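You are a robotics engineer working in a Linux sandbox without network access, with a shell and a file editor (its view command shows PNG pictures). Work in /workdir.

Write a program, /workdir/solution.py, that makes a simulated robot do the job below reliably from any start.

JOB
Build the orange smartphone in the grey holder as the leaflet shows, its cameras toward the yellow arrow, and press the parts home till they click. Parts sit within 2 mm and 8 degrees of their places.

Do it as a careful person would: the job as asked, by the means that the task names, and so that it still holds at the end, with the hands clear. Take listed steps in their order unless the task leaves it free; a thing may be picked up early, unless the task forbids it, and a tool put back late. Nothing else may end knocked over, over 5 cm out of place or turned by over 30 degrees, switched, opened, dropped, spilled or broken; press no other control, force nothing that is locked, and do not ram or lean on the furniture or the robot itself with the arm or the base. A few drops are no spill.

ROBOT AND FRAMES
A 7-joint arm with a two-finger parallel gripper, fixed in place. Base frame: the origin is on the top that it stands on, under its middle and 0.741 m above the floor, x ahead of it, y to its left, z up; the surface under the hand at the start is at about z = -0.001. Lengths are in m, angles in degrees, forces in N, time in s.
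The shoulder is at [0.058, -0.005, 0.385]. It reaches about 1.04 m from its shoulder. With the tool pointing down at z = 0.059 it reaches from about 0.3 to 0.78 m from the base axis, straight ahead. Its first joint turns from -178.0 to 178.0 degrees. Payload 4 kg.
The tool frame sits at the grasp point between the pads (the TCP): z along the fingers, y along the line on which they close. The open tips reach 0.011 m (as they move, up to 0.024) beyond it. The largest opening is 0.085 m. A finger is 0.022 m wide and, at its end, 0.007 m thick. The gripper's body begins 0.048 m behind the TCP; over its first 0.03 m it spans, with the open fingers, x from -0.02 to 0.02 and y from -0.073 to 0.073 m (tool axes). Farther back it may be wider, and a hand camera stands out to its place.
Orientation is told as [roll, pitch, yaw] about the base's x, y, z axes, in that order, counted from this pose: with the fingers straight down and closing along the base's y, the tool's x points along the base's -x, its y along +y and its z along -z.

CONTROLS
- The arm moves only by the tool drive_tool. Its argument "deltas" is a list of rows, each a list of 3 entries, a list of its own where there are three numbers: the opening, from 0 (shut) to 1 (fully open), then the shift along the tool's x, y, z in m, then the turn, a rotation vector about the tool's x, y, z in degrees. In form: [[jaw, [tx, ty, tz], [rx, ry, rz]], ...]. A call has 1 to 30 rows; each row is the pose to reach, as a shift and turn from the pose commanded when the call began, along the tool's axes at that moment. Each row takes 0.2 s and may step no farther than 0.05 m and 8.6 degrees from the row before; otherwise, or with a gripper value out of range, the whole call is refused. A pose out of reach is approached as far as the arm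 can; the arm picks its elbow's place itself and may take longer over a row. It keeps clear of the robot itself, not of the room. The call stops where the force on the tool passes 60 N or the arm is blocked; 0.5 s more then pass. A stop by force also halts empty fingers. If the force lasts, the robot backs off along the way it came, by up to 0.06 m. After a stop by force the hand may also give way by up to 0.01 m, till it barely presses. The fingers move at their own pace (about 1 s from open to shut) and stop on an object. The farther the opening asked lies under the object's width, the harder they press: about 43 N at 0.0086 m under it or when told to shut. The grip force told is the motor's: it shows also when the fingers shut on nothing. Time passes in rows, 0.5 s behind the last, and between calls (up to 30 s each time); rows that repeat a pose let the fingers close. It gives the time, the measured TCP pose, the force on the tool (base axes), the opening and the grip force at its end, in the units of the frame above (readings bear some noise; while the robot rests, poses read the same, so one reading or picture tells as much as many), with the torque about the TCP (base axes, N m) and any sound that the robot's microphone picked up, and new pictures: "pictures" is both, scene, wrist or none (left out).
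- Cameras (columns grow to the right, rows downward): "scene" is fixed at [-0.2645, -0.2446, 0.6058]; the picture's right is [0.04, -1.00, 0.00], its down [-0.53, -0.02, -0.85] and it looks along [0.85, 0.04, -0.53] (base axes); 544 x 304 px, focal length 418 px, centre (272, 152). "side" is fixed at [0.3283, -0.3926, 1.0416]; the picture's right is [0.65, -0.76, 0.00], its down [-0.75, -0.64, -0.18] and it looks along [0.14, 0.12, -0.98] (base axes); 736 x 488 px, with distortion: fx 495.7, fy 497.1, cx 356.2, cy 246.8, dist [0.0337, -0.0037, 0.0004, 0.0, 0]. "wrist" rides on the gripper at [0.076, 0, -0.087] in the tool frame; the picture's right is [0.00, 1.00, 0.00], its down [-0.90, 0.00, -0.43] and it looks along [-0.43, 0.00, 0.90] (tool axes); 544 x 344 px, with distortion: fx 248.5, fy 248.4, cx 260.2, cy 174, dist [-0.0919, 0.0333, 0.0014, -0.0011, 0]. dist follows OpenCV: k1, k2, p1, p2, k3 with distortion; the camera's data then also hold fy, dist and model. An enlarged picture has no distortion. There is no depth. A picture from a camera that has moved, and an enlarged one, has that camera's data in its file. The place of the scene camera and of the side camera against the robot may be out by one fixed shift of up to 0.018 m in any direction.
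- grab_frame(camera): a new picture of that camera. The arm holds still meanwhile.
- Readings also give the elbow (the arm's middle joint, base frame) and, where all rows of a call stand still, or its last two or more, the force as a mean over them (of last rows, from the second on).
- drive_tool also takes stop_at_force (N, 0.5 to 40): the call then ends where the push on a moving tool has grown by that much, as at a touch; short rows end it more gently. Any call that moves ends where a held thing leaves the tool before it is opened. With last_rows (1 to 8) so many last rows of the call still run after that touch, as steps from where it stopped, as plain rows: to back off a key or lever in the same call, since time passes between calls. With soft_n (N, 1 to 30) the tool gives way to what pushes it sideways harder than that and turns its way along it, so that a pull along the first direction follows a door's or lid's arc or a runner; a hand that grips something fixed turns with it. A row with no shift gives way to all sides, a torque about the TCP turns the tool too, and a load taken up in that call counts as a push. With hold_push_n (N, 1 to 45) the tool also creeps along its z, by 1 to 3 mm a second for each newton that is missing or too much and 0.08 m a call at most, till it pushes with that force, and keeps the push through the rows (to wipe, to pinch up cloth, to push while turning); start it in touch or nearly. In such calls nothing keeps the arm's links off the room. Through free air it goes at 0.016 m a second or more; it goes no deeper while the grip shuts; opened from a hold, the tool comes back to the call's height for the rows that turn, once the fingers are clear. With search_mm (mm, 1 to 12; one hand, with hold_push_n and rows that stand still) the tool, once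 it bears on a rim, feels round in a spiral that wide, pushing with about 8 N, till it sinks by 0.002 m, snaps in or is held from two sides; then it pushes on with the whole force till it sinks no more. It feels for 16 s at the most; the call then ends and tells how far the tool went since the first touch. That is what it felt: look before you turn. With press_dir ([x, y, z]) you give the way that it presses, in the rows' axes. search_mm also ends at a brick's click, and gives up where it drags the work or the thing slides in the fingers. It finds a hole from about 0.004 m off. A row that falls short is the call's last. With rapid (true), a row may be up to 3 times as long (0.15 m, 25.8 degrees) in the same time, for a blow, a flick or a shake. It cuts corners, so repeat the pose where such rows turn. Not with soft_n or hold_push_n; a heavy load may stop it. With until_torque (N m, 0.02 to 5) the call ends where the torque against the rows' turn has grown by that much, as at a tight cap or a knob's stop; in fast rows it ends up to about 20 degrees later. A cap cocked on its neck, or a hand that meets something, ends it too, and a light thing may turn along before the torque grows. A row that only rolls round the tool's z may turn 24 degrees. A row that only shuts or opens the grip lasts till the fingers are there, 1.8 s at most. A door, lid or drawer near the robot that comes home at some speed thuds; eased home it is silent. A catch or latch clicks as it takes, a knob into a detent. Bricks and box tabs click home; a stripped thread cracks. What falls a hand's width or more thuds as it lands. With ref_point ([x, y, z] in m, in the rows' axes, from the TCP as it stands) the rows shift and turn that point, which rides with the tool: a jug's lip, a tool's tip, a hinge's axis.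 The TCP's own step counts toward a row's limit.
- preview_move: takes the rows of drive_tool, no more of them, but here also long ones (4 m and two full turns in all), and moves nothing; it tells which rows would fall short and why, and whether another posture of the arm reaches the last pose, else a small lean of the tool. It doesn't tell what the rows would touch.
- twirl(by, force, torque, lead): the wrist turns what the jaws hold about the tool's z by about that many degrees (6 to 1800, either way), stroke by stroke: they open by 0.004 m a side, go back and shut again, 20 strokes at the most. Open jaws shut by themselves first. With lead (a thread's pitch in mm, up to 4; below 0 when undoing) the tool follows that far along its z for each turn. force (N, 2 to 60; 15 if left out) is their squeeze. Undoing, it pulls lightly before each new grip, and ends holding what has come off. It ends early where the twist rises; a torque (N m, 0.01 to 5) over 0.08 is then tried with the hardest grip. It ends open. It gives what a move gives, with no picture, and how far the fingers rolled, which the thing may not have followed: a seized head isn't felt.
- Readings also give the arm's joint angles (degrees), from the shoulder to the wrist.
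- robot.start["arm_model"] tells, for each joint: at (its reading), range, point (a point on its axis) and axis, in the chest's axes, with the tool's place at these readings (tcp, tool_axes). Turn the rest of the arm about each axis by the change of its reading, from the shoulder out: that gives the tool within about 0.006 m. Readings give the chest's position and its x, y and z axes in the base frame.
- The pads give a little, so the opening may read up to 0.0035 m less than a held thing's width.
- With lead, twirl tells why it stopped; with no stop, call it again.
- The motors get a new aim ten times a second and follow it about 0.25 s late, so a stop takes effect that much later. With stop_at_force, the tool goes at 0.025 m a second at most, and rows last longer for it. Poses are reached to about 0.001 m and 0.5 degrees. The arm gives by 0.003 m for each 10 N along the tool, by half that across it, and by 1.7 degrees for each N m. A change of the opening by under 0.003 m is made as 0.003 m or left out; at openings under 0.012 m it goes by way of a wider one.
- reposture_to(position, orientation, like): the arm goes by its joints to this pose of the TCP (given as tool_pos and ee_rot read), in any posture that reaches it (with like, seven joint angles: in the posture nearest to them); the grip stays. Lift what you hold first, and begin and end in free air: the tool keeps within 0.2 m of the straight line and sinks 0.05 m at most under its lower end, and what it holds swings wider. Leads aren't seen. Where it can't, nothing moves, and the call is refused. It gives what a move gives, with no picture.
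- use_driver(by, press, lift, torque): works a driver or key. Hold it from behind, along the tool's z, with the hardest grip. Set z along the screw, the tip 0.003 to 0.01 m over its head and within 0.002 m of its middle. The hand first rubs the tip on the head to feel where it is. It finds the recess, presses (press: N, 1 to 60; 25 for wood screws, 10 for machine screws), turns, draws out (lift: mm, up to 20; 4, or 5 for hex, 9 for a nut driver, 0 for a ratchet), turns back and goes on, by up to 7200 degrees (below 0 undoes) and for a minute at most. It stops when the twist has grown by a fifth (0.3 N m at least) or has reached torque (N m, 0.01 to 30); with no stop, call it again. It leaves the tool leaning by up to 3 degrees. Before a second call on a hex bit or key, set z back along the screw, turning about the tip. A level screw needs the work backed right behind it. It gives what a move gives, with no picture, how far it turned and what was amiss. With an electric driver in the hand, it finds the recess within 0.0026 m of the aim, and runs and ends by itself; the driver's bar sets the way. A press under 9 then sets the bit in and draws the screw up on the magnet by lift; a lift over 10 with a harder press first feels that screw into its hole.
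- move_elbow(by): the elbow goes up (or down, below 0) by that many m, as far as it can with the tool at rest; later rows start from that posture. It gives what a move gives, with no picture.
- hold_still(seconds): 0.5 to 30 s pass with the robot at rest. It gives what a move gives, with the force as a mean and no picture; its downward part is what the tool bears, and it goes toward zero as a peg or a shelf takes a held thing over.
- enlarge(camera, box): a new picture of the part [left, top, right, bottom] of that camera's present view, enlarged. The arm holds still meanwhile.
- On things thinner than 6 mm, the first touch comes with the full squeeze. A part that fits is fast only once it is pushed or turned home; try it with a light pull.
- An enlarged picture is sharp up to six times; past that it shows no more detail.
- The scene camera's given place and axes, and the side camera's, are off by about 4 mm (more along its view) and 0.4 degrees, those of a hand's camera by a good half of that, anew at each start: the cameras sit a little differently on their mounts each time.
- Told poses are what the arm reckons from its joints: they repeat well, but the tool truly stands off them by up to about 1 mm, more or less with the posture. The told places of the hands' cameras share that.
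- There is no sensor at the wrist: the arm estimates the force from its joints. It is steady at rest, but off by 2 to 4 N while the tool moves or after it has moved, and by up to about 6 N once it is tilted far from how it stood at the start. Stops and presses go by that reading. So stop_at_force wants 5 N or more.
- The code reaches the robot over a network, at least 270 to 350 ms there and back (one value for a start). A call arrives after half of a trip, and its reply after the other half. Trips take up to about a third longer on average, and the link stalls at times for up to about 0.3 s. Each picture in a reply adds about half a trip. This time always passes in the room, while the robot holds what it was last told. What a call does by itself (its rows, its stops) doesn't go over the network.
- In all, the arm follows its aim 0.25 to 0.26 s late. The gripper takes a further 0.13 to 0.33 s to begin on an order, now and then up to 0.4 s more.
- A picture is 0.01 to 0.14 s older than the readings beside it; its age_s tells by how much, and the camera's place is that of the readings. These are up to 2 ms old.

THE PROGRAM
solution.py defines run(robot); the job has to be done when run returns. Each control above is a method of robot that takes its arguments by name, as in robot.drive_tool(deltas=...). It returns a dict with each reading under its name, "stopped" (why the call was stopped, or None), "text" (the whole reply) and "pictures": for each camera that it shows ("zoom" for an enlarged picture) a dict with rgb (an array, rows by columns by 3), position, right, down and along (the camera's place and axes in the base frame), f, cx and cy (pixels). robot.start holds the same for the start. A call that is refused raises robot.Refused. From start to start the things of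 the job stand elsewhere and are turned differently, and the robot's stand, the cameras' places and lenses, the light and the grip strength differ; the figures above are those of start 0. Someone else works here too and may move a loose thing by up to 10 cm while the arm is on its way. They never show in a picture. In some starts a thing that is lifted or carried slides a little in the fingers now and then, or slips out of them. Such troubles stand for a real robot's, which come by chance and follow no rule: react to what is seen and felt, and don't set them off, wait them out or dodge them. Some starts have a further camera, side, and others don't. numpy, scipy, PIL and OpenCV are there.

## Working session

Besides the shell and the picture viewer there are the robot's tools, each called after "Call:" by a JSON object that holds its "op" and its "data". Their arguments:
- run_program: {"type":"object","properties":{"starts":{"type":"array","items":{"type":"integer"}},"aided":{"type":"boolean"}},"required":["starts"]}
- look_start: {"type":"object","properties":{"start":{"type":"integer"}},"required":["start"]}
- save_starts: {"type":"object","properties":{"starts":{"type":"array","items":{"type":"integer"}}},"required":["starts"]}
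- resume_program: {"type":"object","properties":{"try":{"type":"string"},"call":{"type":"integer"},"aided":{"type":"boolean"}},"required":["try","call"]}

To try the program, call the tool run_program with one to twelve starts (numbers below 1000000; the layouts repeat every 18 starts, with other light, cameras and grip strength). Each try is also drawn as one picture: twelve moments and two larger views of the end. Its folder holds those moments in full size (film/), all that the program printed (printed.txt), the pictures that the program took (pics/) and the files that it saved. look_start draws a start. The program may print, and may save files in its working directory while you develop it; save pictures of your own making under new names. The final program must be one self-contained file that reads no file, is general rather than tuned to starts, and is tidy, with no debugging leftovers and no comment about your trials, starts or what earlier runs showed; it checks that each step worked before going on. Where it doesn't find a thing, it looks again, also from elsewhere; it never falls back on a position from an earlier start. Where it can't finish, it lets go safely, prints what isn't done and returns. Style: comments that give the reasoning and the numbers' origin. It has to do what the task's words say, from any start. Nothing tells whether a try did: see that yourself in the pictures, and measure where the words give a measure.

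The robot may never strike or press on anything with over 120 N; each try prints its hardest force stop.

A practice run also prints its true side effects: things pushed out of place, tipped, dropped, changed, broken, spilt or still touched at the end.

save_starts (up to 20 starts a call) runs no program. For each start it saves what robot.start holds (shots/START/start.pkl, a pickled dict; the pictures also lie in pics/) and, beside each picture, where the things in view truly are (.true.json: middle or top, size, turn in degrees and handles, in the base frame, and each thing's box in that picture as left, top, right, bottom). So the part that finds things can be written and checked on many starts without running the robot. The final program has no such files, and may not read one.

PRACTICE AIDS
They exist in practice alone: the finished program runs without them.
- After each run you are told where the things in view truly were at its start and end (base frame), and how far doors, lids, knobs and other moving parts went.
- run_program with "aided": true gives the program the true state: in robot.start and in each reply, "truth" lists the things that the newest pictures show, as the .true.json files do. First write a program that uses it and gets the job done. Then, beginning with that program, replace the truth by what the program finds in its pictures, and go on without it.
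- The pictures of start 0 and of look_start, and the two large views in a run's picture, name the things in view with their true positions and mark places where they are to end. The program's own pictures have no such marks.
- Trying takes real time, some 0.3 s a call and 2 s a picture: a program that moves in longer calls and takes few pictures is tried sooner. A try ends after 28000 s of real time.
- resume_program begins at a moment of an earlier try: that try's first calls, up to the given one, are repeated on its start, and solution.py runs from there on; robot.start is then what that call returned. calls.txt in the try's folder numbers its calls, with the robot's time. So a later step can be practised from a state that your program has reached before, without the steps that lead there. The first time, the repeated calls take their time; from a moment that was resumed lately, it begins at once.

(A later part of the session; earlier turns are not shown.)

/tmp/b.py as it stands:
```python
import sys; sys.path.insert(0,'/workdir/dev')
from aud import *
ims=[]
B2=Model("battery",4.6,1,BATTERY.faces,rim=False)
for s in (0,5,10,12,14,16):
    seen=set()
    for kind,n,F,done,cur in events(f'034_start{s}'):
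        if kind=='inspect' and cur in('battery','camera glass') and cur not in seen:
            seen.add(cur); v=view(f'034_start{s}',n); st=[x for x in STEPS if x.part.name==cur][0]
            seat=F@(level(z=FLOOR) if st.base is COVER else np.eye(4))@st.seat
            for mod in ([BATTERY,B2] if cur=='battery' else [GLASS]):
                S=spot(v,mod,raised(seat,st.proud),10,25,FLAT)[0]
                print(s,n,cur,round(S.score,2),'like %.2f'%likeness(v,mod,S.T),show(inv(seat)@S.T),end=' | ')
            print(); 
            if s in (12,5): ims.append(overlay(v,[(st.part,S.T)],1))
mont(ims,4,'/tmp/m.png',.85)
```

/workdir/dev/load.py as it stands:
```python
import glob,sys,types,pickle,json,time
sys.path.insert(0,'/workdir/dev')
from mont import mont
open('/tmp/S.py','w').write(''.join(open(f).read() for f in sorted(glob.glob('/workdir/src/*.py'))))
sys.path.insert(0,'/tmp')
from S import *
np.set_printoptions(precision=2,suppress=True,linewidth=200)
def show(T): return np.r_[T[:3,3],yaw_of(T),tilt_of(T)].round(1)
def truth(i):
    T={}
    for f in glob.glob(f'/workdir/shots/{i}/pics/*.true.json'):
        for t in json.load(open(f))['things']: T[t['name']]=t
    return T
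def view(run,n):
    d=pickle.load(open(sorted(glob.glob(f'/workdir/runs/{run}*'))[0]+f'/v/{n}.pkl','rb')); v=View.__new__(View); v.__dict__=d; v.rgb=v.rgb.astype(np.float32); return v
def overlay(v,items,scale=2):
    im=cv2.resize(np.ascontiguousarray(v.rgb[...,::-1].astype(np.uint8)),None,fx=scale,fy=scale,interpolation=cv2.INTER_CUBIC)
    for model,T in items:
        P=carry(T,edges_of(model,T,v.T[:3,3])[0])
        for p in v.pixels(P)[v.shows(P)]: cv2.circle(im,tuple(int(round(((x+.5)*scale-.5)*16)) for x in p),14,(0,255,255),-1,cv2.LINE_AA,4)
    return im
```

```bash
cd /workdir; cat src/4_arm.py
```

```text
# ------------------------------------------------------------------- the arm

OPEN, PAD = 85.0, 11.0  # the widest opening, and half a finger's width
GIVE = 2.3  # N for each mm that the hand is sent on past a touch


def fingertip(opening):
    """How far the tips reach beyond the TCP; they swing on links 57.5 mm long, and give when pressed together."""
    return np.sqrt(57.5 ** 2 - (opening / 2 - 5.5) ** 2) - 33.4 - 0.3 * (opening < 1)


def line(A, B, step=40.0, turn=8.0):
    """Poses from A (left out) to B, one for each row."""
    shift, turning = B[:3, 3] - A[:3, 3], turn_of(inv(A) @ B)
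    n = int(max(norm(shift) / step, norm(turning) / turn)) + 1
    return [pose(shift * k / n) @ A @ pose(turn=turning * k / n) for k in range(1, n + 1)]


def raised(T, by):
    return level(z=by) @ T


class Arm:
    """Moves the tool and takes pictures with the wrist camera."""

    def __init__(self, robot):
        self.robot, self.jaw, self.clicks = robot, OPEN, 0
        start = robot.start
        self.read(start)
        self.lens = start["pictures"]["wrist"]
        self.mount, self.gains = inv(self.T) @ told_pose(self.lens), white_balance(self.lens["rgb"])
        joints = (np.array(start["arm_model"]["point"]) @ start["chest axes"] + start["chest position"]) * 1000
        self.shoulder = np.append(joints[0, :2], joints[1, 2])
        self.links = norm(np.diff([joints[1], joints[3], joints[5], self.T[:3, 3]], axis=0), axis=1)
        upper, fore, _ = self.links
        # The wrist's distance from the shoulder with the elbow almost folded, and almost straight.
        bends = np.radians([start["arm_model"]["range"][3][1] - 1, 16])
        self.spans = np.sqrt(upper ** 2 + fore ** 2 + 2 * upper * fore * np.cos(bends))

    def read(self, reply):
        self.T = pose(np.array(reply["tool_pos"]) * 1000)
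        self.T[:3, :3] = Rotation.from_euler("xyz", reply["ee_rot"], degrees=True).as_matrix() @ DOWN[:3, :3]
        self.opening, self.squeeze, self.stopped = reply["opening"] * 1000, reply["gripper_force"], reply["stopped"]
        self.joints, self.force = np.array(reply["joint angles"]), np.array(reply["contact_force"])
        heard = str(reply.get("heard"))
        self.clicks += heard.count("snap") + heard.count("click") - heard.count("pop")  # a catch pops as it lets go

    def command(self, control, may_stop=False, **arguments):
        try:
            self.read(getattr(self.robot, control)(**arguments))
        except self.robot.Refused as refusal:
            raise Trouble(f"the robot refused: {refusal}") from refusal
        if self.stopped and not may_stop:
            raise Trouble(f"the arm {self.stopped}")

    def holds(self):
        return self.opening > 0.6 and self.squeeze > 8

    def bears(self):
        return self.force[2] > 9  # the estimate may be off by 6 N

    def wrist(self, T):
        return carry(T, (0, 0, -self.links[2])) - self.shoulder

    def heading(self, T):
        """The yaw at which the last joint is in the middle of its range (the camera faces outward)."""
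        x, y, _ = self.wrist(T)
        return np.degrees(np.arctan2(y, x)) + 180

    def twist(self, T):
        return wrap(yaw_of(T) - self.heading(T))

    def leeway(self, T):
        """How far a pose is within reach."""
        span = norm(self.wrist(T))
        return min(span - self.spans[0], self.spans[1] - span)

    def bend(self, T):
        """How far the wrist is bent in a pose, with the elbow up."""
        (upper, fore, _), wrist = self.links, self.wrist(T)
        span = norm(wrist)
        slope = np.arcsin(wrist[2] / span) - np.arccos(min((span ** 2 + fore ** 2 - upper ** 2) / (2 * span * fore), 1))
        return np.degrees(np.arccos(np.append(wrist[:2] / norm(wrist[:2]) * np.cos(slope), np.sin(slope)) @ T[:3, 2]))

    def within_reach(self, T):
        wrist = self.wrist(T)
        radius = np.clip(norm(wrist[:2]), *np.sqrt(np.maximum(self.spans ** 2 - wrist[2] ** 2, 0)))
        return level(*wrist[:2] * (radius / norm(wrist[:2]) - 1)) @ T

    def upright(self, x, y, z, twist=0.0):
        return level(x, y, z, self.heading(level(x, y) @ DOWN) + twist) @ DOWN

    def drive(self, poses, rest=3, **options):
        """Rows count from the measured pose, so that a call that fell short does not mislead the next.

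        The arm lags behind its aim, so the last pose is held for `rest` more rows before it is read.
        """
        steps = [inv(self.T) @ T for T in poses + poses[-1:] * rest]
        rows = [[self.jaw / OPEN, (S[:3, 3] / 1000).tolist(), turn_of(S).tolist()] for S in steps]
        self.command("drive_tool", bool(options), deltas=rows, **options)

    def is_at(self, T, slack):
        miss = inv(self.T) @ T
        return norm(miss[:3, 3]) < slack and norm(turn_of(miss)) < slack / 2

    def follow(self, poses):
        """Drives along a path through free air; returns whether the arm kept to it."""
        for k in range(0, len(poses), 25):
            path = [self.T] + line(self.T, poses[k], 48, 8.5) + poses[k + 1:k + 25]
            self.drive(path[1:])
            if norm(self.force) > 13:  # twice what the estimate may be off by
                back = path[np.argmin([norm((T - self.T)[:3, 3]) for T in path[1:]])::-1][:4]
                self.drive(line(self.T, back[0]) + back[1:])
                raise Trouble("the hand met something")
            if not self.is_at(path[-1], 12):
                return False
        return True

    def move(self, T, step=40.0):
        for _ in range(3):
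            self.follow(line(self.T, T, step))
            if self.is_at(T, 2.5):
                return
        raise Trouble("the arm does not get to its aim")

    def rise(self, by):
        self.drive(line(self.T, raised(self.T, by), 10))

    def grip(self, opening):
        self.jaw = float(np.clip(opening, 0, OPEN))
        self.drive([self.T], rest=0)

    def travel(self, goal, height):
        """Goes up, across at `height` and down to the goal, turning the way that the last joint allows."""
        A, B = (self.within_reach(raised(T, max(height - T[2, 3], 0))) for T in (self.T, goal))
        wound = self.joints[4] + self.joints[6]
        twist = wound + wrap(self.twist(A) - wound)
        turning = self.heading(B) - self.heading(A) + self.twist(B) - twist
        leans = [turn_of(level(yaw=-yaw_of(T)) @ T @ DOWN) for T in (A, B)]
        change = leans[1] - leans[0]
        way = np.linspace(0, 1, int(max(apart(A, B) / 30, (abs(turning) + min(norm(change), 15)) / 8)) + 2)
        shares = [(t, t) for t in way]
        if norm(change) > 15:  # a leaning hand sweeps wide, so the way is made at the least lean
            least = np.clip(-leans[0] @ change / (change @ change), 0, 1)
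            lean = np.linspace(0, 1, int(norm(change) / 6) + 2)
            shares = [(0, s) for s in lean[lean < least]] + [(t, least) for t in way] + [(1, s) for s in lean[lean > least]]
        across = [self.within_reach(level(*A[:3, 3] * (1 - t) + B[:3, 3] * t, yaw_of(A) + turning * t)
                                    @ pose(turn=leans[0] * (1 - s) + leans[1] * s) @ DOWN) for t, s in shares]
        path = [T for ends in zip([self.T, A] + across, [A] + across) for T in line(*ends, turn=8.4)]
        # The elbow and the wrist drift round over many moves; they are put back while the hand is empty.
        if not self.follow(path) or not self.holds() and (abs(self.joints[2]) > 40 or abs(self.joints[4]) > 100):
            self.reposture(self.within_reach(raised(B, 50)))
        if not self.is_at(goal, 2.5):
            self.move(goal)

    def reposture(self, T):
        if self.T[2, 3] < T[2, 3] - 5:
            self.follow(line(self.T, self.within_reach(raised(self.T, T[2, 3] - self.T[2, 3]))))
        angles = Rotation.from_matrix((T @ DOWN)[:3, :3]).as_euler("xyz", degrees=True)
        with contextlib.suppress(self.robot.Refused):  # the posture that the arm has may still do
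            self.read(self.robot.reposture_to(position=(T[:3, 3] / 1000).tolist(), orientation=angles.tolist(),
                                              like=[self.heading(T) - 180, 45, 0, 95, 0, 40, self.twist(T)]))

    def jog(self, goal, points, slack, lift=0.0):
        """One try at bringing points that ride with the tool within `slack` (x, y, z) of their goal.

        The arm ignores steps under a millimetre, and after a larger one it lands some 0.25 mm long
        or short. So it rises by `lift`, steps to and fro along each axis that is still off,
        and comes back. Returns whether it had to.
        """
        here = carry(self.T, points)
        misses = carry(goal, points) - here
        move, middle = misses.mean(0), here.mean(0)
        off = abs(move) > slack
        askew = (abs(misses - move) > np.maximum(slack, 0.2)).any()
        if not (askew or off.any()):
            return False
        move *= off * np.where(abs(move) > 0.9, 1, 0.7)  # small misses are partly chance
        there = pose(middle + move, askew * 0.8 * turn_of(goal @ inv(self.T))) @ pose(-middle) @ self.T
        if askew or off[:2].any():
            over = raised(there, lift)
            aside = pose(1.6 * off) @ over @ level(yaw=1.2 * askew)
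            path = [over] * bool(lift) + line(raised(self.T, lift), aside) + [aside, over, over]
        else:
            path = [raised(there, 1.6)] * 2
        self.drive(path + [there])
        return True

    def settle(self, goal, points, slack, lift=0.0):
        """Jogs until the goal is met, the hand bears on something, or what it holds gives way."""
        opening = self.opening
        for k in range(12):
            if self.bears() or self.opening < opening - 2 or not self.jog(goal, points, np.multiply(slack, 1 + k / 10), lift):
                return

    def touch(self, depth, force=6.0):
        """Sinks slowly until something bears; returns whether it did."""
        self.drive(line(self.T, raised(self.T, -depth), max(1.0, depth / 29)), rest=0, stop_at_force=force)
        return bool(self.stopped)

    def fingers(self):
        """Boxes round the pads, their backs and their links."""
        half, tip, boxes = self.opening / 2, fingertip(self.opening), []
        for T in (self.T, self.T @ level(yaw=180)):
            boxes += [(T, np.array([-12, half - 0.2, tip - 40]), np.array([12, half + 8, tip + 0.5])),
                      (T, np.array([-9, half + 6, tip - 40]), np.array([9, half + 17, tip - 4])),
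                      (T, np.array([-20, max(half - 6, min(half, 9)), -80]), np.array([20, half + 50, tip - 38]))]
        return boxes

    def look(self, points=None):
        """A picture of the given points, as large as it gets, or of the whole view."""
        camera, size = self.T @ self.mount, np.array(self.lens["rgb"].shape[1::-1])
        low, high = np.zeros(2), size
        if points is not None:
            q = carry(inv(camera), points)
            pixels = (self.lens["cx"], self.lens["cy"]) + self.lens["f"] * q[:, :2] / np.maximum(q[:, 2:], 1)
            low, high = np.clip([pixels.min(0), pixels.max(0)], 0, size)
        extent = size * max(((high - low) / size).max(), 1 / 6)
        corner = np.clip((low + high - extent) / 2, 0, size - extent)
        reply = self.robot.enlarge(camera="wrist", box=[int(v) for v in (*corner, *(corner + extent))])
        return View(reply["pictures"]["zoom"], camera, self.fingers(), self.gains)
```

```bash
cd /workdir; python3 dev/s.py 081 -q | cut -c1-220 | sed -n '150,330p' | grep -v 'DROP !forced$'
```

```text
492 memory ca: SURVEY@550[] (y-90 s6 L65 aside'tip-57') back@553 (y-90 s6 L65 aside'tip-57') !fingers missed memory card reader
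571 memory ca: (y-90 s6 L65 aside'tip-57') back@573 (y-90 s6 L65 aside'tip-57') z0.4 DRAG S@582 (y-90) back@584 (y-90 s6 L65 aside'tip-57') back@586 !fingers missed memory card reader
604 memory ca: (y-90 s6 L65 aside'tip-57') back@606 (y-90 s6 L65 aside'tip-57') !fingers missed memory card reader
624 memory ca: SURVEY@681[] (y-90 s6 L65 aside'tip-57') back@684 (y-90 s6 L65 aside'tip-57') !fingers missed memory card reader
702 memory ca: (y-90 s6 L65 aside'tip-57') back@704 (y-90 s6 L65 aside'tip-57') z0.5 DRAG S@713 (y-90) back@715 (y-90 aside'tip0')
725 memory ca: (y-90 s6 L65 aside'tip-57') back@727 (y-90 s6 L65 aside'tip-57') !fingers missed memory card reader
745 memory ca: (y-90 s6 L65 aside'tip-57') back@747 (y-90 s6 L65 aside'tip-57') !fingers missed memory card reader
765 memory ca: !SKIP
1031 battery: (y-90 s-16 L-20 aside'tip-20')
1076 wide brac: (y180 s16) tilt6@1078 (y-90 s-6 aside'tip-0') tilt6@1082 (y-90 s-6 aside'tip0')
1145 narrow br: S@1150 (y-90) tilt4@1152 (y-90 aside'tip-0') tilt4@1156 (y-90 aside'tip-0') !fingers missed narrow bracket
1165 narrow br: (y-90 aside'tip-0') tilt4@1167 (y180 s-15 aside'tip-4') tilt3@1169 (y180 s-15 aside'tip-3') !fingers missed narrow bracket
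1176 narrow br: SURVEY@1214[] (y-90 s3 aside'tip0') tilt4@1216 (y180 s-15 aside'tip-4') tilt3@1218 (y-90 s6 aside'tip0') tilt4@1220 !fingers missed narrow bracket
1228 narrow br: (y180 s-15 aside'tip-4') tilt4@1230 (y180 s-15 aside'tip-4') z-1.6 DRAG S@1239 (y-90 s3) tilt4@1241 (y180 s-15 aside'tip-4') tilt4@1245 !fingers missed narrow bracket
1253 narrow br: (y-90 aside'tip-0') tilt4@1255 (y180 s-15 aside'tip-4') tilt3@1257 (y-90 aside'tip0') tilt4@1259 !fingers missed narrow bracket
1267 narrow br: SURVEY@1299[] (y180 s-15 aside'tip-4') tilt4@1301 (y180 s-15 aside'tip-4') !fingers missed narrow bracket
1308 narrow br: (y180 aside'tip-4') tilt4@1310 (y180 aside'tip-3') z-1.2 DRAG S@1319 (y180) tilt3@1321 (y180 s-15 aside'tip-3') tilt4@1325 !fingers missed narrow bracket
1333 narrow br: (y180 s-15 aside'tip-4') tilt4@1335 (y180 s-15 aside'tip-4') !fingers missed narrow bracket
1342 narrow br: SURVEY@1377[] (y180 s-33 aside'tip-4') tilt4@1379 (y180 aside'tip-4') tilt4@1381 (y180 aside'tip-4') !arm stopped in row 1: held thing left tool; comman
1388 narrow br: (y180 s-15 aside'tip-4') tilt4@1390 (y180 aside'tip-4') z-1.3 DRAG S@1399 (y180) tilt4@1401 (y180 s-15 aside'tip-4') tilt4@1405
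1497 orange co: S@1504 [-.2 -.0 -1] z-0.1 NUDGE [-.1 -.2 -1] z-0.1 NUDGE [-.1 -.1 -1] z0.1 z0.0 NUDGE [-.6 -.6 -1] z0.0 NUDGE [-.1 .1 -1] z-0.2 snap@20
1609 camera gl: S@1613 [.1 .4 -1] z0.1 snap@13 !T end VERDICT [('orange cover', None), ('fingerprint sensor', None), ('camera glass', None)] !The phone is built. !calls 1628 real 4136 cpu 611
081_start83 SURVEY@5[] z0.5 z-5.8 SURVEY@114[]
114 frame: (y-90) !arm stopped in row 7: held thing left tool; comman
164 frame: (y-90 aside'tip-4') tilt5@166 (y-90 aside'tip-5') tilt5@168 (y-90 aside'tip-5')
233 earpiece: (y-90) slide1.4 [1.0 .2 -1] z-0.7 NUDGE ~0.8 [-.2 .1 -0] z-1.7
358 vibration: S@469 back@471 z0.5 DRAG !vibration motor is not in sight
587 vibration: !vibration motor is not in sight
702 vibration: !vibration motor is not in sight
814 vibration: !vibration motor is not in sight
926 vibration: !vibration motor is not in sight
1034 vibration: !vibration motor is not in sight
1148 vibration: !vibration motor is not in sight
1264 vibration: S@1378 (y-90) !vibration motor is not where it was
1384 vibration: !vibration motor is not in sight
1488 vibration: !vibration motor is not in sight
1585 vibration: !vibration motor is not in sight
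1689 vibration: !vibration motor is not in sight
1791 vibration: !vibration motor is not in sight
1905 vibration: !SKIP
2219 wide brac: S@2223 (y-90) ~0.8 [.0 .3 -1] z-0.2 !                                                        ^^^^^^^^^^ !calls 2256 real 5401 cpu 1096
081_start84 SURVEY@6[] z0.7 z-7.0 SURVEY@125[]
576 battery: (y-90 s-8 L-16 aside'tip-16')
606 battery: S@610 ~0.7 [-2.5 .3 1] z-0.2 NUDGE [-3.0 -.4 -0] z-0.3 NUDGE ~1.0 [-.0 -.0 -0] z-0.1 snap@22
637 wide brac: (y90) tilt7@639 (y90 aside'tip4') tilt7@643 (y90 aside'tip4')
831 camera gl: (y-90) [-.0 -.2 -1] z0.1 snap@12 !T end VERDICT [('fingerprint sensor', None), ('camera glass', None)] !The phone is built. !calls 875 real 2007 cpu 165
081_start85 SURVEY@10[] z0.7 z-2.8 SURVEY@147[]
165 frame: S@290 (y90)
644 main boar: (y90) [.0 -.3 3] z-0.2 NUDGE [-.1 .1 -0] z-0.1 snap@38
782 battery: S@786 [.2 .2 2] z-0.1 NUDGE [.3 -.3 -0] z-0.0 snap@23
936 orange co: (y90) ~1.0 slide1.4 [.1 -.3 -1] z-0.0 NUDGE [-.1 -.5 -1] z-0.1 NUDGE [.1 -.3 -1] z-0.1 NUDGE [-.1 .1 0] z-0.4 snap@23
1026 camera gl: (y0) [.1 -.0 0] z0.2 snap@14 !T end VERDICT [('orange cover', None), ('fingerprint sensor', None), ('camera glass', None)] !The phone is built. !calls 1060 real 2797 cpu 312
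081_start86 SURVEY@22[] z1.4 z-3.5 SURVEY@162[]
176 frame: S@306 (y-90)
468 rear came: S@582 (y180) back@584 (y0 s3 L65 aside'tip-57') back@590 (y0 s3 L65 aside'tip-57') !fingers missed rear camera
597 rear came: (y180 L65 aside'tip-57') back@603 (y180 s3 L65 aside'tip-57') !fingers missed rear camera
611 rear came: SURVEY@728[] (y0 L65 aside'tip-57') back@734 (y0 s3 L65 aside'tip-57') !fingers missed rear camera
741 rear came: (y180 L65 aside'tip-57') back@746 (y180 s3 L65 aside'tip-57') !T 749 earpiece BAD (0.3, -0.4, 0, 8) z-2.2 !T 750 earpiece ok (0.3, -0.4, 0, 0) DRAG !rear camera is not in sight
862 rear came: !rear camera is not in sight
969 rear came: !rear camera is not in sight
1080 rear came: !rear camera is not in sight
1185 rear came: !rear camera is not in sight
1296 rear came: !rear camera is not in sight
1403 rear came: !rear camera is not in sight
1511 rear came: !rear camera is not in sight
1621 rear came: !                                                        ^^^^^^^^^^ !calls 1624 real 5400 cpu 1369
081_start87 SURVEY@19[] z0.3 z3.1 SURVEY@105[]
118 frame: S@252 (y90)
725 battery: (y-90 s-16 L-20 aside'tip-20')
772 wide brac: (y-90) tilt9@774 (y-90 aside'tip4') tilt9@781 (y-90 aside'tip4')
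840 narrow br: S@844 [-.1 -.1 0] z-0.1 snap@20 [.5 .1 -0] z-1.5 [.7 .1 0] z-1.4 [.7 -.4 0] z-0.5 NUDGE [.8 -.3 -0] z-1.3 ~1.0 [.1 .2 -1] z-1.3 [.3 .3 0] z-1.5
985 camera gl: S@989 ~1.1 [-.0 1.3 -0] z0.6 NUDGE [-.3 -.2 2] z0.2 snap@11 !T end VERDICT [('orange cover', None), ('fingerprint sensor', None), ('camera glass', None)] !The phone is built. !calls 1011 real 2701 cpu 349
081_start88 SURVEY@5[] z1.0 z-6.2 SURVEY@76[]
88 frame: S@199 (y-90) tilt4@201 (y-90 aside'tip0') tilt4@205 (y-90 aside'tip0')
255 headphone: S@373 (y0 s-8) tilt90@375 (y180 s-8 aside'tip55') tilt89@379 z4.5 DRAG !headphone jack is not in sight
501 headphone: S@605 (y0 s-4) tilt90@609 (y0 s8 L-4 aside'tip55') !headphone jack is not where it was
619 headphone: S@749 (y-90 s-13) tilt90@751 (y180 s-8 L25 aside'tip55') tilt90@755 (y180 s-9 aside'tip55') tilt88@757 z5.2 DRAG !headphone jack is not in sight
883 headphone: !headphone jack is not in sight
997 headphone: !                                                        ^^^^^^^^^^ !calls 1006 real 5403 cpu 1793
```

```bash
cd /workdir; cat dev/l.sh dev/w.sh dev/b.py; ls dev; ls runs/081_start77 ; du -sh runs
```

```text
#!/bin/bash
# l.sh [run] [from to] : log of the run, compact
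r=$(ls -d /workdir/runs/${1}* | head -1); sed -e 's/<run//g' -e 's/<<module>//' -e 's/, / /g' -e 's/  */ /g' -e 's/^\([0-9]*\) drive</\1 /' -e 's/np.float64(\([^)]*\))/\1/g' -e 's/<fit_part//; s/<_fp2//; s/<build//; s/<_look2//; s/<g / /; s/: the force on the tool changed b//' -e "s/'//g" $r/log.txt | awk -v a=${2:-0} -v b=${3:-99999} '/^[0-9]+ /{n=$1} n+0>=a && n+0<=b' | grep -v "genexpr\|shows_face\|look<search\|look<tiles\|readings [0-9]* \[\]" | cut -c1-170
#!/bin/bash
# w.sh run cols scale start:n ...   (n = call; the last picture at or before it; suffix r = raw)
rm -f /tmp/m.png
python3 - "$@" <<'P'
import sys,os,pickle,cv2,numpy as np
sys.path.insert(0,'/workdir/dev'); from mont import mont
ims=[]
for a in sys.argv[4:]:
    *R,s,n=a.split(":"); r=f"/workdir/runs/{(R or sys.argv[1:])[0]}_start{s}"; k=int(n.strip('r'))
    while not os.path.exists(f'{r}/v/{k}.pkl'): k-=1
    f=f'{r}/v/{k}.jpg'
    im=cv2.imread(f) if os.path.exists(f) and 'r' not in n else np.ascontiguousarray(pickle.load(open(f'{r}/v/{k}.pkl','rb'))['rgb'][...,::-1])
    im[:24,:130]=0; cv2.putText(im,f'{s}:{k}',(4,20),0,.8,(255,255,255),2); ims.append(im)
mont(ims,int(sys.argv[2]),'/tmp/m.png',float(sys.argv[3]))
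P
from load import *
import re
def state(run,n=None):
    fs=sorted(glob.glob(f'/workdir/runs/{run}/state/*.pkl'),key=lambda f:int(f.split('/')[-1][:-4]))
    d=pickle.load(open(f'/workdir/runs/{run}/state/{n}.pkl' if n else fs[0],'rb'))
    d['start'] = pickle.load(open(d['dir'] + '/state/start.pk', 'rb')); d['over'] = [pickle.load(open(d['dir'] + f'/state/over{j}.pk', 'rb')) for j in range(d['nover'])]
    M={m.name:m for m in [HOLDER]+[x.part for x in STEPS]}
    s=Job(types.SimpleNamespace(start=d['start'])); s.arm.mount,s.bench.table=d['mount'],d['table']
    s.bench.stands,s.bench.last=({M[k]:b for k,b in d[f].items()} for f in('stands','last'))
    s.at.update({M[k]:T for k,T in d['at'].items()}); s.bench.mats=np.unpackbits(d['mats'])[:s.bench.mats.size].reshape(s.bench.mats.shape)-.5
    s.built=[STEPS[k] for k in d['built']]; s.bench.fallen={M[k] for k in d['fallen']}
    s.bench.shapes={M[k]:([M[k]]+M[k].overturned)[j] for k,j in d['shapes'].items()}; s.bench.mirages=[(M[k],T) for k,T in d['mirages']]; s.arm.T,s.arm.joints,s.tried=d['T'],d['joints'],d['tried']
    for vd,a in d['over']:
        v=View.__new__(View); v.__dict__=vd; s.bench.overviews.append((v,a))
    return s
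b.py
base.py
build.sh
cfg.json
close.py
conf.py
crops.py
e1.py
e2.py
e3.py
e4.py
hand.py
hb.py
jolt.py
l.sh
land.py
load.py
masks.py
mont.py
pair1.txt
pair2.txt
pair3.txt
pair4.txt
pair5.txt
pair6.txt
pair7.txt
pb.py
recon.py
reg.py
resid.py
s.py
slips.py
sub.py
sv.py
t.py
v.sh
vis.py
w.sh
wrap.py
x0.py
x1.py
x10.py
x11.py
x12.py
x13.py
x17.py
x2.py
x3.py
x4.py
x5.py
x6.py
x7.py
x8.py
x9.py
calls.txt
film
film.png
log.txt
pics
printed.txt
solution.py
state
v
8.6G	runs
```

```bash
cd /workdir; rm -rf runs/06[0-5]*/{state,pics,v}; df -h . | tail -1; dev/l.sh 081_start77 900 918; echo; dev/l.sh 081_start80 960 975
```

```text
/dev/vda        252G  9.3G   72G  12% /
 # RES search 904 [276.1 38.26 -7.64 178.59 0.0] cpu 511
 # RES plan wide bracket 0 [276.1 38.26 -7.64 178.59 0.0] (w 21 yaw 0 shift 7.8 lean -8 foot 0 turn 0 doubts 0)
905 follow<travel<travel<approach 16 t 2072.6 [270.8 39.6 64.6] [-0.5 -8.4 178.6] F [0.4 -1.7 0.6] o 51.2 0.1 [4 45 -5 142 53 2 -62] 
906 look<examine<g<approach<pick {box: [174 90 356 205]}
 # readings 906 [(0.73 1 [277.62 35.81 0.15 178.04 13.19]) (0.69 1 [278.7 35.7 -0.74 178.22 10.64])]
 # fit examine wide bracket [906] [274.6 35.57 -7.64 177.73 0.01] d [-1.47 0.06 0. ] [ 0.01 0. -0.31] share 0.60
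 # RES examine 906 1 [274.6 35.57 -7.64 177.73 0.0]
 # RES plan wide bracket 1 [274.6 35.57 -7.64 177.73 0.0] None
907 follow<travel<travel<feel 7 t 2084.3 [305.2 40.1 65.3] [0.1 0.0 -179.9] F [-2.1 -2.2 -1.0] o 0.0 32.9 [21 45 16 144 54 -14 -63] 
908 follow<move<travel<travel 5 t 2086.2 [300.4 40.1 58.8] [0.1 0.0 -179.9] F [0.2 0.0 2.5] o 0.0 32.6 [16 46 9 145 32 -13 -41] {out of reach approached as far as the arm
909 follow<move<travel<travel 5 t 2087.4 [299.3 40.0 56.7] [0.2 0.0 -179.9] F [-1.9 -1.8 1.0] o 0.0 32.5 [15 46 7 145 24 -12 -33] {out of reach approached as far as the a
910 follow<move<travel<travel 4 t 2088.9 [298.5 39.5 54.6] [0.1 0.0 -179.9] F [0.3 -0.8 -0.5] o 0.0 31.7 [12 47 4 145 13 -12 -22] {out of reach approached as far as the a
>>> the arm does not get to its aim
911 follow<move<recover<attempt 4 t 2090.6 [305.3 40.7 66.9] [0.1 0.0 -179.9] F [-0.2 -0.7 -2.1] o 0.0 32.0 
 # RES ====== wide bracket call 911 real 3051
 # RES plan wide bracket 1 [274.6 35.57 -7.64 177.73 0.0] None
912 follow<travel<travel<approach 7 t 2095.7 [304.7 40.8 64.5] [0.1 -0.3 -170.6] F [-1.3 0.2 0.6] o 84.8 0.1 [12 44 4 144 18 -8 -18] 
913 follow<move<travel<travel 4 t 2096.8 [299.3 39.9 64.5] [0.0 -0.3 -170.6] F [-1.6 -1.4 -1.2] o 84.8 0.1 [12 45 4 145 18 -10 -18] {out of reach approached as far as the
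914 follow<move<travel<travel 4 t 2097.9 [298.3 39.8 64.6] [0.1 -0.4 -170.6] F [-1.2 -1.8 -0.9] o 84.8 0.1 [12 45 3 145 13 -9 -12] {out of reach approached as far as the 
915 follow<move<travel<travel 4 t 2099.0 [298.4 39.8 64.5] [0.1 -0.3 -170.6] F [-1.2 -1.9 -0.8] o 84.8 0.0 [12 45 3 145 13 -9 -12] {out of reach approached as far as the 
>>> the arm does not get to its aim
916 follow<move<recover<attempt 4 t 2100.7 [304.0 40.9 77.0] [0.1 -0.3 -170.6] F [-2.3 -0.5 -2.1] o 84.8 0.1 
 # RES ====== wide bracket call 916 real 3060
 # RES plan wide bracket 1 [274.6 35.57 -7.64 177.73 0.0] None
917 follow<travel<travel<approach 6 t 2104.2 [305.0 40.4 64.9] [0.1 -0.4 -170.6] F [-3.5 -0.6 1.6] o 84.8 0.1 [11 44 3 144 13 -8 -12] 
918 follow<move<travel<travel 4 t 2105.2 [300.3 39.6 65.2] [0.1 -0.3 -170.6] F [0.0 0.7 0.6] o 84.8 0.0 [11 44 3 145 13 -9 -12] {out of reach approached as far as the arm

962 follow<travel<oversee<tiles 19 t 1874.6 [360.4 19.6 308.0] [0.0 -0.5 94.1] F [-0.6 0.5 -2.2] o 0.0 36.0 [5 6 2 120 -1 54 -88] 
963 look<oversee<tiles<search {box: [0 0 544 344]}
 # readings 965 [(0.9 0 [108.25 -11.21 -3.84 176.78 56.33])]
 # readings 966 [(0.79 0 [103.67 36.1 -5.01 -167.1 60.44])]
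 # RES search 966 [108.12 -11.18 -4.04 -7.0 0.0] cpu 229
 # RES plan fingerprint sensor 0 [108.12 -11.18 -4.04 -7.0 0.0] None
967 follow<travel<travel<approach 15 t 1884.0 [302.4 -56.8 68.7] [0.2 -0.1 166.9] F [-1.3 1.3 -4.1] o 85.3 0.1 [-10 44 4 144 21 -8 -21] 
968 follow<move<travel<travel 8 t 1885.0 [298.0 -55.3 68.9] [0.2 -0.1 166.9] F [0.0 -0.5 -3.6] o 85.3 0.1 [-10 44 5 145 21 -9 -21] {out of reach approached as far as the 
969 follow<move<travel<travel 8 t 1886.4 [296.6 -56.1 68.8] [0.2 -0.1 166.9] F [-1.5 0.9 -5.0] o 85.3 0.0 [-11 44 4 145 16 -9 -16] {out of reach approached as far as the 
970 follow<move<travel<travel 8 t 1887.9 [295.9 -55.7 68.6] [0.2 -0.1 166.9] F [0.0 0.2 -5.2] o 85.3 0.1 [-11 44 3 145 11 -9 -11] {out of reach approached as far as the a
>>> the arm does not get to its aim
971 follow<move<recover<attempt 4 t 1889.5 [301.8 -56.5 81.2] [0.2 -0.1 166.9] F [-0.3 1.6 -4.5] o 85.3 0.0 
 # RES ====== fingerprint sensor call 971 real 2311
 # RES plan fingerprint sensor 0 [108.12 -11.18 -4.04 -7.0 0.0] None
972 follow<travel<travel<approach 6 t 1891.8 [302.1 -55.6 68.6] [0.2 -0.1 166.9] F [-1.2 -1.2 -2.6] o 85.3 0.2 [-11 44 2 144 11 -8 -11] 
973 follow<move<travel<travel 8 t 1893.0 [296.7 -54.6 68.4] [0.2 -0.1 166.8] F [-0.9 -0.4 -3.3] o 85.3 0.1 [-13 44 0 145 0 -9 0] {out of reach approached as far as the ar
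974 follow<move<travel<travel 8 t 1894.5 [295.4 -54.0 68.3] [0.2 -0.1 166.9] F [-2.1 -0.1 -2.8] o 85.3 0.1 [-14 44 -2 145 -8 -9 8] {out of reach approached as far as the 
975 follow<move<travel<travel 8 t 1895.9 [295.5 -54.0 68.3] [0.2 -0.1 166.9] F [-1.5 -1.0 -4.2] o 85.3 0.1 [-15 44 -3 145 -15 -9 15] {out of reach approached as far as th
>>> the arm does not get to its aim
```

```bash
cd /workdir; cat dev/wrap.py
```

```text
# ---- DEV WRAPPER
import pickle, sys, time, traceback, os
np.set_printoptions(precision=2, suppress=True, linewidth=200)
_log = open('log.txt', 'w', buffering=1); _N = [0]; TRUTH = {}
def show(T): return str(np.r_[T[:3, 3], yaw_of(T), tilt_of(T)].round(2).tolist())
def dbg(*a): print('   #', *a, file=_log)
class _Robot:
    def __init__(s, r):
        s._r = r; s.start = r.start; s.Refused = r.Refused
        for t in r.start.get('truth') or []: TRUTH[t['name']] = t
    def __getattr__(s, n):
        def call(**k):
            _N[0] += 1
            if _N[0] > CFG.get('calls', 9e9) or time.time() - _T0 > CFG.get('real', 9e9): raise SystemExit('limit')
            who = '<'.join(f.name for f in traceback.extract_stack()[::-1][1:8] if f.name not in ('command', '_drive2', '_pick2', '_drive4'))
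            try: r = getattr(s._r, n)(**k)
            except s.Refused as e: print(_N[0], n, who, 'REFUSED', e, file=_log); raise
            for t in r.get('truth') or []: TRUTH[t['name']] = t
            try: watch(r.get('truth') or [])
            except Exception as e: dbg('watch', repr(e))
            o = {a: b for a, b in k.items() if a not in ('deltas', 'camera', 'position', 'orientation', 'like')}
            if 'tool_pos' in r:
                extra = {a: b for a, b in r.items() if a not in s.start and a not in ('truth', 'pictures') and 'mean' not in a and 'joints allow' not in a and 'stopped' not in a}
                odd = [l for l in r['text'].split('\n') if l.split(':')[0] not in r and not l.startswith('stopped')]
                if odd: extra['TEXT'] = odd
                print(_N[0], who, len(k.get('deltas', [])), o or '', 't', r['time'], (np.array(r['tool_pos']) * 1000).round(1).tolist(), r['ee_rot'], 'F', r['contact_force'], 'o', round(r['opening'] * 1000, 1), r['gripper_force'],
                      np.round(r['joint angles']).astype(int).tolist() if 'travel' in who else '', (r['stopped'] or '')[11:50], extra or '', file=_log)
            else: print(_N[0], who, o, file=_log)
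            return r
        return call
os.makedirs('v', exist_ok=True)
_look = Arm.look
def _look2(s, *a, **k):
    v = _look(s, *a, **k); v.n = _N[0]; v.tool = s.T
    d = dict(v.__dict__); d['rgb'] = np.clip(v.rgb + .5, 0, 255).astype(np.uint8); pickle.dump(d, open(f'v/{v.n}.pkl', 'wb'))
    return v
Arm.look = _look2
def draw(v, model, T):
    if not hasattr(v, 'im'): v.im = np.ascontiguousarray(np.clip(v.rgb[..., ::-1], 0, 255).astype(np.uint8))
    P = carry(T, edges_of(model, T, v.T[:3, 3])[0])
    for p in v.pixels(P)[v.shows(P)]: cv2.circle(v.im, tuple(int(round(x * 16)) for x in p), 10, (0, 255, 255), -1, cv2.LINE_AA, 4)
    cv2.putText(v.im, str(getattr(v, 'n', 0)), (4, 18), 0, .6, (255, 0, 255), 2); cv2.imwrite(f'v/{getattr(v, "n", 0)}.jpg', v.im)
_fit = fit
def fit(model, views, T, *a, **k):
    R, share = _fit(model, views, T, *a, **k)
    who = traceback.extract_stack()[-2].name
    if who not in ('spot', '<genexpr>', 'shows_face'):
        dbg('fit', who, model.name, [getattr(v, 'n', 0) for v in views], show(R), 'd', (inv(T) @ R)[:3, 3], turn_of(inv(T) @ R), 'share %.2f' % share)
        for v in views: draw(v, model, R)
    return R, share
_spot = spot
def spot(view, model, *a, **k):
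    t = time.process_time(); S = _spot(view, model, *a, **k)
    if S and S[0].score > .25 and not any(f.name in ("survey", "find_holder", "search", "readings", "audit") for f in traceback.extract_stack()): dbg('spot', model.name, getattr(view, 'n', 0), [(round(float(s.score), 2), show(s.T)) for s in S[:2]], '%.1fs' % (time.process_time() - t)); draw(view, model, S[0].T)
    return S
def _wrap(cls, name, after):
    f = getattr(cls, name)
    def g(s, *a, **k):
        r = f(s, *a, **k); after(s, r, *a); return r
    setattr(cls, name, g)
_wrap(Job, 'plan', lambda s, h, step: dbg('RES plan', step.part.name, ([step.part] + step.part.overturned).index(s.bench.shape(step.part)), show(s.at[step.part]), h and ('w', h.grip.width, 'yaw', round(yaw_of(h.grip.T)), 'shift', round(float(h.grip.shift), 1), 'lean', h.grip.lean, 'foot 0', 'turn', 0 if h.direct else f'tip{h.release:.0f}', 'doubts', int(s.bench.doubts(s.at[step.part] @ h.grip.T)))))
_wrap(Job, 'inspect', lambda s, m, step: dbg('RES inspect', _N[0], step.part.name, show(inv(s.seat(step)) @ s.at[step.part])))
_loc = Job.locate
def _loc2(s, base, view):
    T = s.at[base]; _loc(s, base, view); d = inv(T) @ s.at[base]; draw(view, base, s.at[base])
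    dbg('fit locate', base.name, [view.n], show(s.at[base]), 'd', show(d))
    if norm(d[:2, 3]) > .7 and base is not HOLDER: dbg('RES shift %.1f' % norm(d[:2, 3]))
Job.locate = _loc2
_wrap(Job, 'nudge', lambda s, m, step: dbg('RES nudge', _N[0]))
_wrap(Job, 'feel', lambda s, z, T, d: dbg('RES feel', _N[0], 'z %.2f off %.2f' % (z, z - T[2, 3])))
_wrap(Job, 'check_hold', lambda s, r, v: dbg('RES hold', v.n, (s.hold.grip.T @ s.hold.T)[:3, 3], turn_of(s.hold.grip.T @ s.hold.T), 'o %.1f' % s.arm.opening))
_wrap(Job, 'check_hold', lambda s, r, v: abs((s.hold.T - s.hold.taken)[:3, 3]).max() > .3 and dbg('RES slide', v.n, (s.hold.T - s.hold.taken)[:3, 3].round(1)))
_wrap(Bench, 'search', lambda s, r, p: dbg('RES search', _N[0], show(s.at[p]), 'cpu %.0f' % time.process_time()))
_wrap(Bench, 'examine', lambda s, r, p: dbg('RES examine', r.n, ([p] + p.overturned).index(s.shape(p)), show(s.at[p])))
_wrap(Bench, 'readings', lambda s, r, p, v, *a: (dbg('readings', v.n, [(round(float(x.score), 2), ([p] + p.overturned).index(x.shape), show(x.T)) for x in r[:2]]), r and draw(v, r[0].shape, r[0].T)))
_wrap(Job, 'drag_out', lambda s, r, p: dbg('RES drag'))
_wrap(Job, 'swing', lambda s, r, p: dbg('RES swing'))
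_wrap(Bench, 'survey', lambda s, r, *a: dbg('RES survey', _N[0], 'missing', [x.name for x in a[0] if x not in s.at], 'cpu %.0f' % time.process_time()))
MODELS = {m.name: m for m in [HOLDER] + [x.part for x in STEPS]}
_fp = Job.fit_part; _ALL = list(STEPS)
def _fp2(s, step):
    os.makedirs('state', exist_ok=True)
    pickle.dump(dict(at={m.name: T for m, T in s.at.items()}, built=[_ALL.index(x) for x in s.built], clicked=[_ALL.index(x) for x in s.clicked], steps=[_ALL.index(x) for x in STEPS], table=s.bench.table, mount=s.arm.mount, jaw=s.arm.jaw, stands={m.name: b for m, b in s.bench.stands.items()}, last={m.name: b for m, b in s.bench.last.items()}, n=_N[0], mats=np.packbits(s.bench.mats > 0), fallen=[m.name for m in s.bench.fallen],
                     dir=os.getcwd(), nover=len(s.bench.overviews), shapes={m.name: ([m] + m.overturned).index(x) for m, x in s.bench.shapes.items()}, mirages=[(m.name, T) for m, T in s.bench.mirages], T=s.arm.T, joints=s.arm.joints, tried=s.tried), open(f'state/{_N[0]}.pkl', 'wb'))
    if not os.path.exists('state/start.pk'): pickle.dump(_START[0], open('state/start.pk', 'wb'))
    for j, (v, a) in enumerate(s.bench.overviews):
        if not os.path.exists(f'state/over{j}.pk'): pickle.dump(({k: x for k, x in v.__dict__.items() if k not in ('rgb', 'im')}, a), open(f'state/over{j}.pk', 'wb'))
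    dbg('RES ======', step.part.name, 'call', _N[0], 'real %.0f' % (time.time() - _T0))
    if os.path.exists('/workdir/STOP') or step.part.name == CFG.get('stop'): raise SystemExit('stop')
    _TRIES[step] = _TRIES.get(step, 0) + 1
    if _TRIES[step] > CFG.get('tries', 99):
        if step.part is FRAME or not CFG.get('skip'): raise SystemExit('tries')
        print('SKIP'); STEPS[:] = [x for x in STEPS if x is not step and x.base is not step.part]; return
    return _fp(s, step)
_TRIES = {}
Job.fit_part = _fp2
_START = [None]; _T0 = time.time()
import json
CFG = json.load(open('/workdir/dev/cfg.json'))
_prep = Job.prepare
def _prep2(s):
    if not _STATE: return _prep(s)
    d = _STATE[0]; s.arm.read(_STATE[1]); s.arm.mount, s.arm.jaw, s.bench.table = d['mount'], d['jaw'], d['table']; s.bench.stands, s.bench.last = ({MODELS[k]: b for k, b in d[f].items()} for f in ('stands', 'last'))
    s.at.update({MODELS[k]: T for k, T in d['at'].items()}); s.built, s.clicked, STEPS[:] = ([_ALL[k] for k in d[f]] for f in ('built', 'clicked', 'steps'))
    s.bench.mats = np.unpackbits(d['mats'])[:s.bench.mats.size].reshape(s.bench.mats.shape) - .5; s.bench.fallen = {MODELS[k] for k in d['fallen']}
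    for vd, a in d['over']:
        v = View.__new__(View); v.__dict__ = vd; s.bench.overviews.append((v, a))
Job.prepare = _prep2
_STATE = []
_run0 = run
def _run(robot):
    if 'wrist' not in robot.start.get('pictures', {}):
        if 'cases' in CFG: CFG.update(min(CFG['cases'], key=lambda c: abs(c['time'] - robot.start['time'])))
        d = pickle.load(open(CFG['state'], 'rb')); d['start'] = pickle.load(open(d['dir'] + '/state/start.pk', 'rb')); d['over'] = [pickle.load(open(d['dir'] + f'/state/over{j}.pk', 'rb')) for j in range(d['nover'])]; _STATE[:] = d, robot.start; robot.start = d['start']; _N[0] = d['n']
    _START[0] = robot.start
    if CFG.get('only'): STEPS[:] = [x for x in STEPS if any(k in x.part.name for k in CFG['only'])]
    _run0(robot)
def run(robot):
    t = time.time()
    global print
    _print = print
    def print(*a, **k):
        if 'file' in k or str(a[0]).startswith('calls'): _print(*a, **k)
        if 'file' not in k: _print('>>>', *a, file=_log)
    try: _run(_Robot(robot))
    except BaseException: print(traceback.format_exc()[-100:]); dbg(traceback.format_exc())
    print('calls', _N[0], 'real %.0f cpu %.0f' % (time.time() - t, time.process_time()))
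import builtins; print = builtins.print
# forced drops for testing the recovery: cfg "drop" = chance per first carry
_rng = np.random.default_rng(); _DROP = [None, set()]
_drive = Arm.drive; _pick = Job.pick
def _pick2(s, step):
    _DROP[0] = None
    if step not in _DROP[1] and _rng.random() < CFG.get('drop', 0):
        _DROP[1].add(step); _DROP[0] = int(_rng.choice([_rng.integers(2, 8), _rng.integers(8, 24), _rng.integers(8, 24), _rng.integers(24, 45)]))
    _pick(s, step)
def _drive2(s, poses, rest=3, **o):
    if _DROP[0] is not None and s.holds() and s.opening > s.jaw + 5 and len(poses) > 1:
        if _DROP[0] < len(poses):
            k, _DROP[0] = _DROP[0], None; dbg('RES drop')
            steps = [inv(s.T) @ T for T in (poses + poses[-1:] * 3)[:k + 4]]
            s.command('drive_tool', True, deltas=[[(s.jaw if j <= k else min(s.opening + 8, OPEN)) / OPEN, (S[:3, 3] / 1000).tolist(), turn_of(S).tolist()] for j, S in enumerate(steps)])
            s.stopped = 'the held thing left the tool'; raise Trouble('forced')
        _DROP[0] -= len(poses)
    _drive(s, poses, rest, **o)
if CFG.get('drop'): Arm.drive = _drive2; Job.pick = _pick2
# truth watch (aided runs only)
_JOB = []; _ji = Job.__init__; _SEEN = {}
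def _ji2(s, r): _ji(s, r); _JOB[:] = [s]
Job.__init__ = _ji2
def tname(part): return next((n for n in TRUTH if all(w in n.split() for w in part.name.split())), None)
def tpose(part):
    t = TRUTH[tname(part)]; return level(*np.multiply(t['centre'][:2], 1000), t['foot_top_z'][0] * 1000, t['yaw']), t.get('tilt', 0)
def tdev(step):
    F = tpose(FRAME)[0]; S = step.seat if step.base is FRAME else next(x for x in _ALL if x.part is step.base).seat @ step.seat
    T, tilt = tpose(step.part); d = inv(F @ S) @ T
    return round(float(norm(d[:2, 3])), 1), round(float(d[2, 3]), 1), round(float(wrap(yaw_of(d), 360 / step.part.folds))) if step.part.folds else 0, tilt
def watch(things):
    if not _JOB or not tname(FRAME): return
    names = {t['name'] for t in things}
    for step in _JOB[0].built:
        if step.part is not FRAME and tname(step.part) in names:
            d = tdev(step); bad = d[0] > 2.2 or abs(d[1]) > 1.2 or abs(d[2]) > 4 or d[3] > 2
            if bad != _SEEN.get(step, False): dbg('RES true', _N[0], step.part.name[:9], 'BAD' if bad else 'ok', d)
            _SEEN[step] = bad
_wd = Job.withdraw
def _wd2(s):
    if TRUTH and FRAME in s.at and len(s.built) > 1 and not s.hold:
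        s.look_down_on(FRAME, s.at[FRAME])
        for y in (-60, 0, 60): s.arm.look(carry(s.at[FRAME], [(0, y, 0)]))
        dbg('RES true end', 'VERDICT', [(x.part.name, tname(x.part) and tdev(x)) for x in s.built if _SEEN.get(x, x.part is not FRAME)])
    _wd(s)
Job.withdraw = _wd2
```

```bash
cd /workdir; dev/l.sh 081_start83 466 486; dev/w.sh 081 3 0.6 83:469 83:471 83:481r 83:483 83:1378 83:1380; tail -5 runs/081_start83/printed.txt; grep -n "motor" runs/081_start83/printed.txt | tail -3
```

```text
467 follow<travel<oversee<tiles 22 t 864.7 [-19.4 -288.7 307.8] [0.1 0.3 164.6] F [0.0 0.3 0.7] o 0.0 30.7 [-89 6 18 121 -3 54 94] 
468 look<oversee<tiles<search {box: [0 0 544 344]}
 # RES search 469 [265.91 -493.88 18.86 -89.71 0.0] cpu 145
 # RES plan vibration motor 0 [265.91 -493.88 18.86 -89.71 0.0] None
470 follow<travel<travel<approach 17 t 876.1 [266.3 -493.1 65.3] [0.1 -0.1 112.8] F [-0.1 -1.2 0.9] o 85.1 0.1 [-58 56 17 88 -22 39 17] 
471 look<examine<g<approach<pick {box: [197 151 327 233]}
 # readings 471 [(0.79 1 [267.47 -495.65 21.46 -89.71 1.0]) (0.62 1 [264.07 -487.46 7.44 -89.71 1.08])]
 # fit examine vibration motor [471] [266.86 -494.25 18.86 -89.71 0.02] d [-0.02 -0.03 0. ] [-0. 0.02 -0. ] share 1.00
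 # RES examine 471 1 [266.86 -494.25 18.86 -89.71 0.0]
 # RES plan vibration motor 1 [266.86 -494.25 18.86 -89.71 0.0] None
472 follow<travel<travel<feel 6 t 887.1 [266.7 -494.4 64.9] [0.1 -0.1 120.1] F [-1.2 -1.4 0.5] o 0.0 33.6 [-59 56 15 88 -19 39 23] 
473 follow<move<travel<travel 4 t 888.8 [267.0 -494.2 50.9] [0.0 0.0 119.7] F [-1.9 -1.5 -0.3] o 0.0 33.3 [-59 57 14 88 -20 37 23] 
474 touch<feel<g<put_finger_on 15 {stop_at_force: 6.0} t 891.6 [266.9 -494.6 46.3] [0.0 0.0 119.7] F [-1.7 -0.8 0.8] o 0.0 32.0 row 10 
 # RES feel 474 z 22.76 off 0.50
475 drag_out<g<approach<pick 6 {stop_at_force: 12} t 893.6 [273.3 -501.5 46.5] [0.0 -0.1 119.7] F [-2.6 0.9 3.6] o 0.0 31.9 
476 rise<drag_out<g<approach 6 t 895.6 [274.2 -501.4 64.3] [0.0 0.0 119.7] F [-0.2 -0.1 0.0] o 0.0 33.6 
 # RES drag
477 follow<travel<oversee<tiles 22 t 900.8 [272.6 -501.8 310.4] [-0.1 0.0 -156.7] F [-0.7 -0.1 -1.3] o 0.0 34.0 [-67 36 0 73 0 71 90] 
478 look<oversee<tiles<search<g<approach {box: [0 0 544 344]}
 # readings 480 [(0.8 1 [262.88 -495.99 3.11 -89.92 7.57])]
calls 2256 real 5401 cpu 1096
```

View /tmp/m.png

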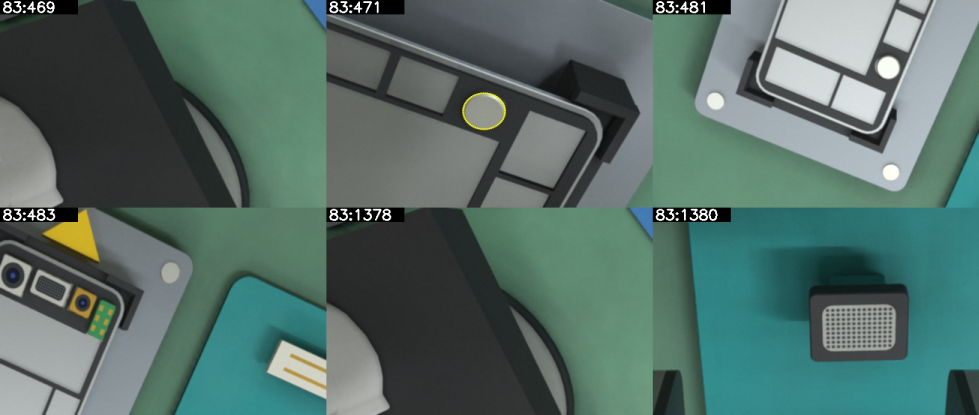

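```bash
cd /workdir; dev/l.sh 081_start83 350 364; ls runs/081_start83 runs/081_start83/film; ls runs/081_start83/pics | tail -5; cat runs/081_start83/pics/$(ls runs/081_start83/pics | tail -2 | head -1) | head -c 600
```

```text
350 jog<settle<pick 8 t 683.4 [159.5 -282.9 27.7] [-0.1 0.1 -159.0] F [0.7 -0.8 0.7] o 14.9 0.0 
351 jog<settle<pick 8 t 685.8 [160.4 -283.4 26.7] [-0.1 0.1 -159.0] F [1.1 -1.1 0.9] o 14.9 0.1 
352 jog<settle<pick 6 t 687.8 [160.2 -283.2 27.1] [-0.1 0.1 -159.0] F [1.0 0.1 0.3] o 14.9 0.2 
353 grip<pick 1 t 689.4 [160.2 -283.2 27.1] [-0.1 0.1 -159.0] F [0.8 -0.1 0.4] o 10.9 0.1 
354 grip<pick 1 t 690.8 [160.2 -283.2 27.1] [-0.1 0.1 -159.0] F [0.8 0.0 0.4] o 9.9 42.1 
355 look<pick<attempt {box: [183 166 338 263]}
 # spot vibration motor 355 [(0.9 [160.26 -282.96 4.03 -69.07 1.45])] 0.0s
 # RES hold 355 [-0.17 0.11 0.23] [ 1.35 0.06 -0.07] o 9.9
 # RES slide 355 [ 0. -0.4 0. ]
356 pick 9 t 693.9 [160.9 -282.8 65.7] [-0.1 0.1 -159.0] F [1.1 -0.9 0.7] o 9.9 41.7 
 # RES drop
357 follow<travel<travel<place 12 t 697.1 [267.3 -494.4 66.0] [0.1 -1.4 -179.4] F [0.3 -1.0 0.8] o 18.5 0.1 [-70 56 -6 87 10 39 59] 
>>> forced
358 follow<move<recover<attempt 4 t 698.7 [267.1 -494.3 78.1] [0.1 -1.4 -179.4] F [0.1 -1.2 0.3] o 0.0 30.3 
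 # RES ====== vibration motor call 358 real 775
359 follow<travel<oversee<tiles 13 t 702.1 [267.0 -493.7 309.4] [-0.1 0.0 -157.6] F [-0.4 -0.8 -0.2] o 0.0 30.2 [-75 36 -14 75 9 70 83] 
360 look<oversee<tiles<search {box: [0 0 544 344]}
 # readings 362 [(0.8 1 [261.18 -495.86 -4.23 -89.46 1.22]) (0.8 1 [263.46 -494.87 6.04 -89.63 7.42])]
runs/081_start83:
calls.txt
film
film.png
log.txt
pics
printed.txt
solution.py
state
v

runs/081_start83/film:
00_0s.png
01_71s.png
02_165s.png
03_423s.png
04_724s.png
05_993s.png
06_1370s.png
07_1871s.png
08_2423s.png
09_2984s.png
10_3485s.png
11_3902s.png
997_zoom.png
998_zoom.json
998_zoom.png
999_zoom.json
999_zoom.png
{"position": [0.3435, -0.4698, 0.3979], "right": [0.3982, -0.9173, 0.0016], "down": [-0.8281, -0.3588, 0.4306], "along": [-0.3944, -0.1728, -0.9026], "f": 1469.0, "cx": 239.6, "cy": 414.8, "age_s": 0.026}
```

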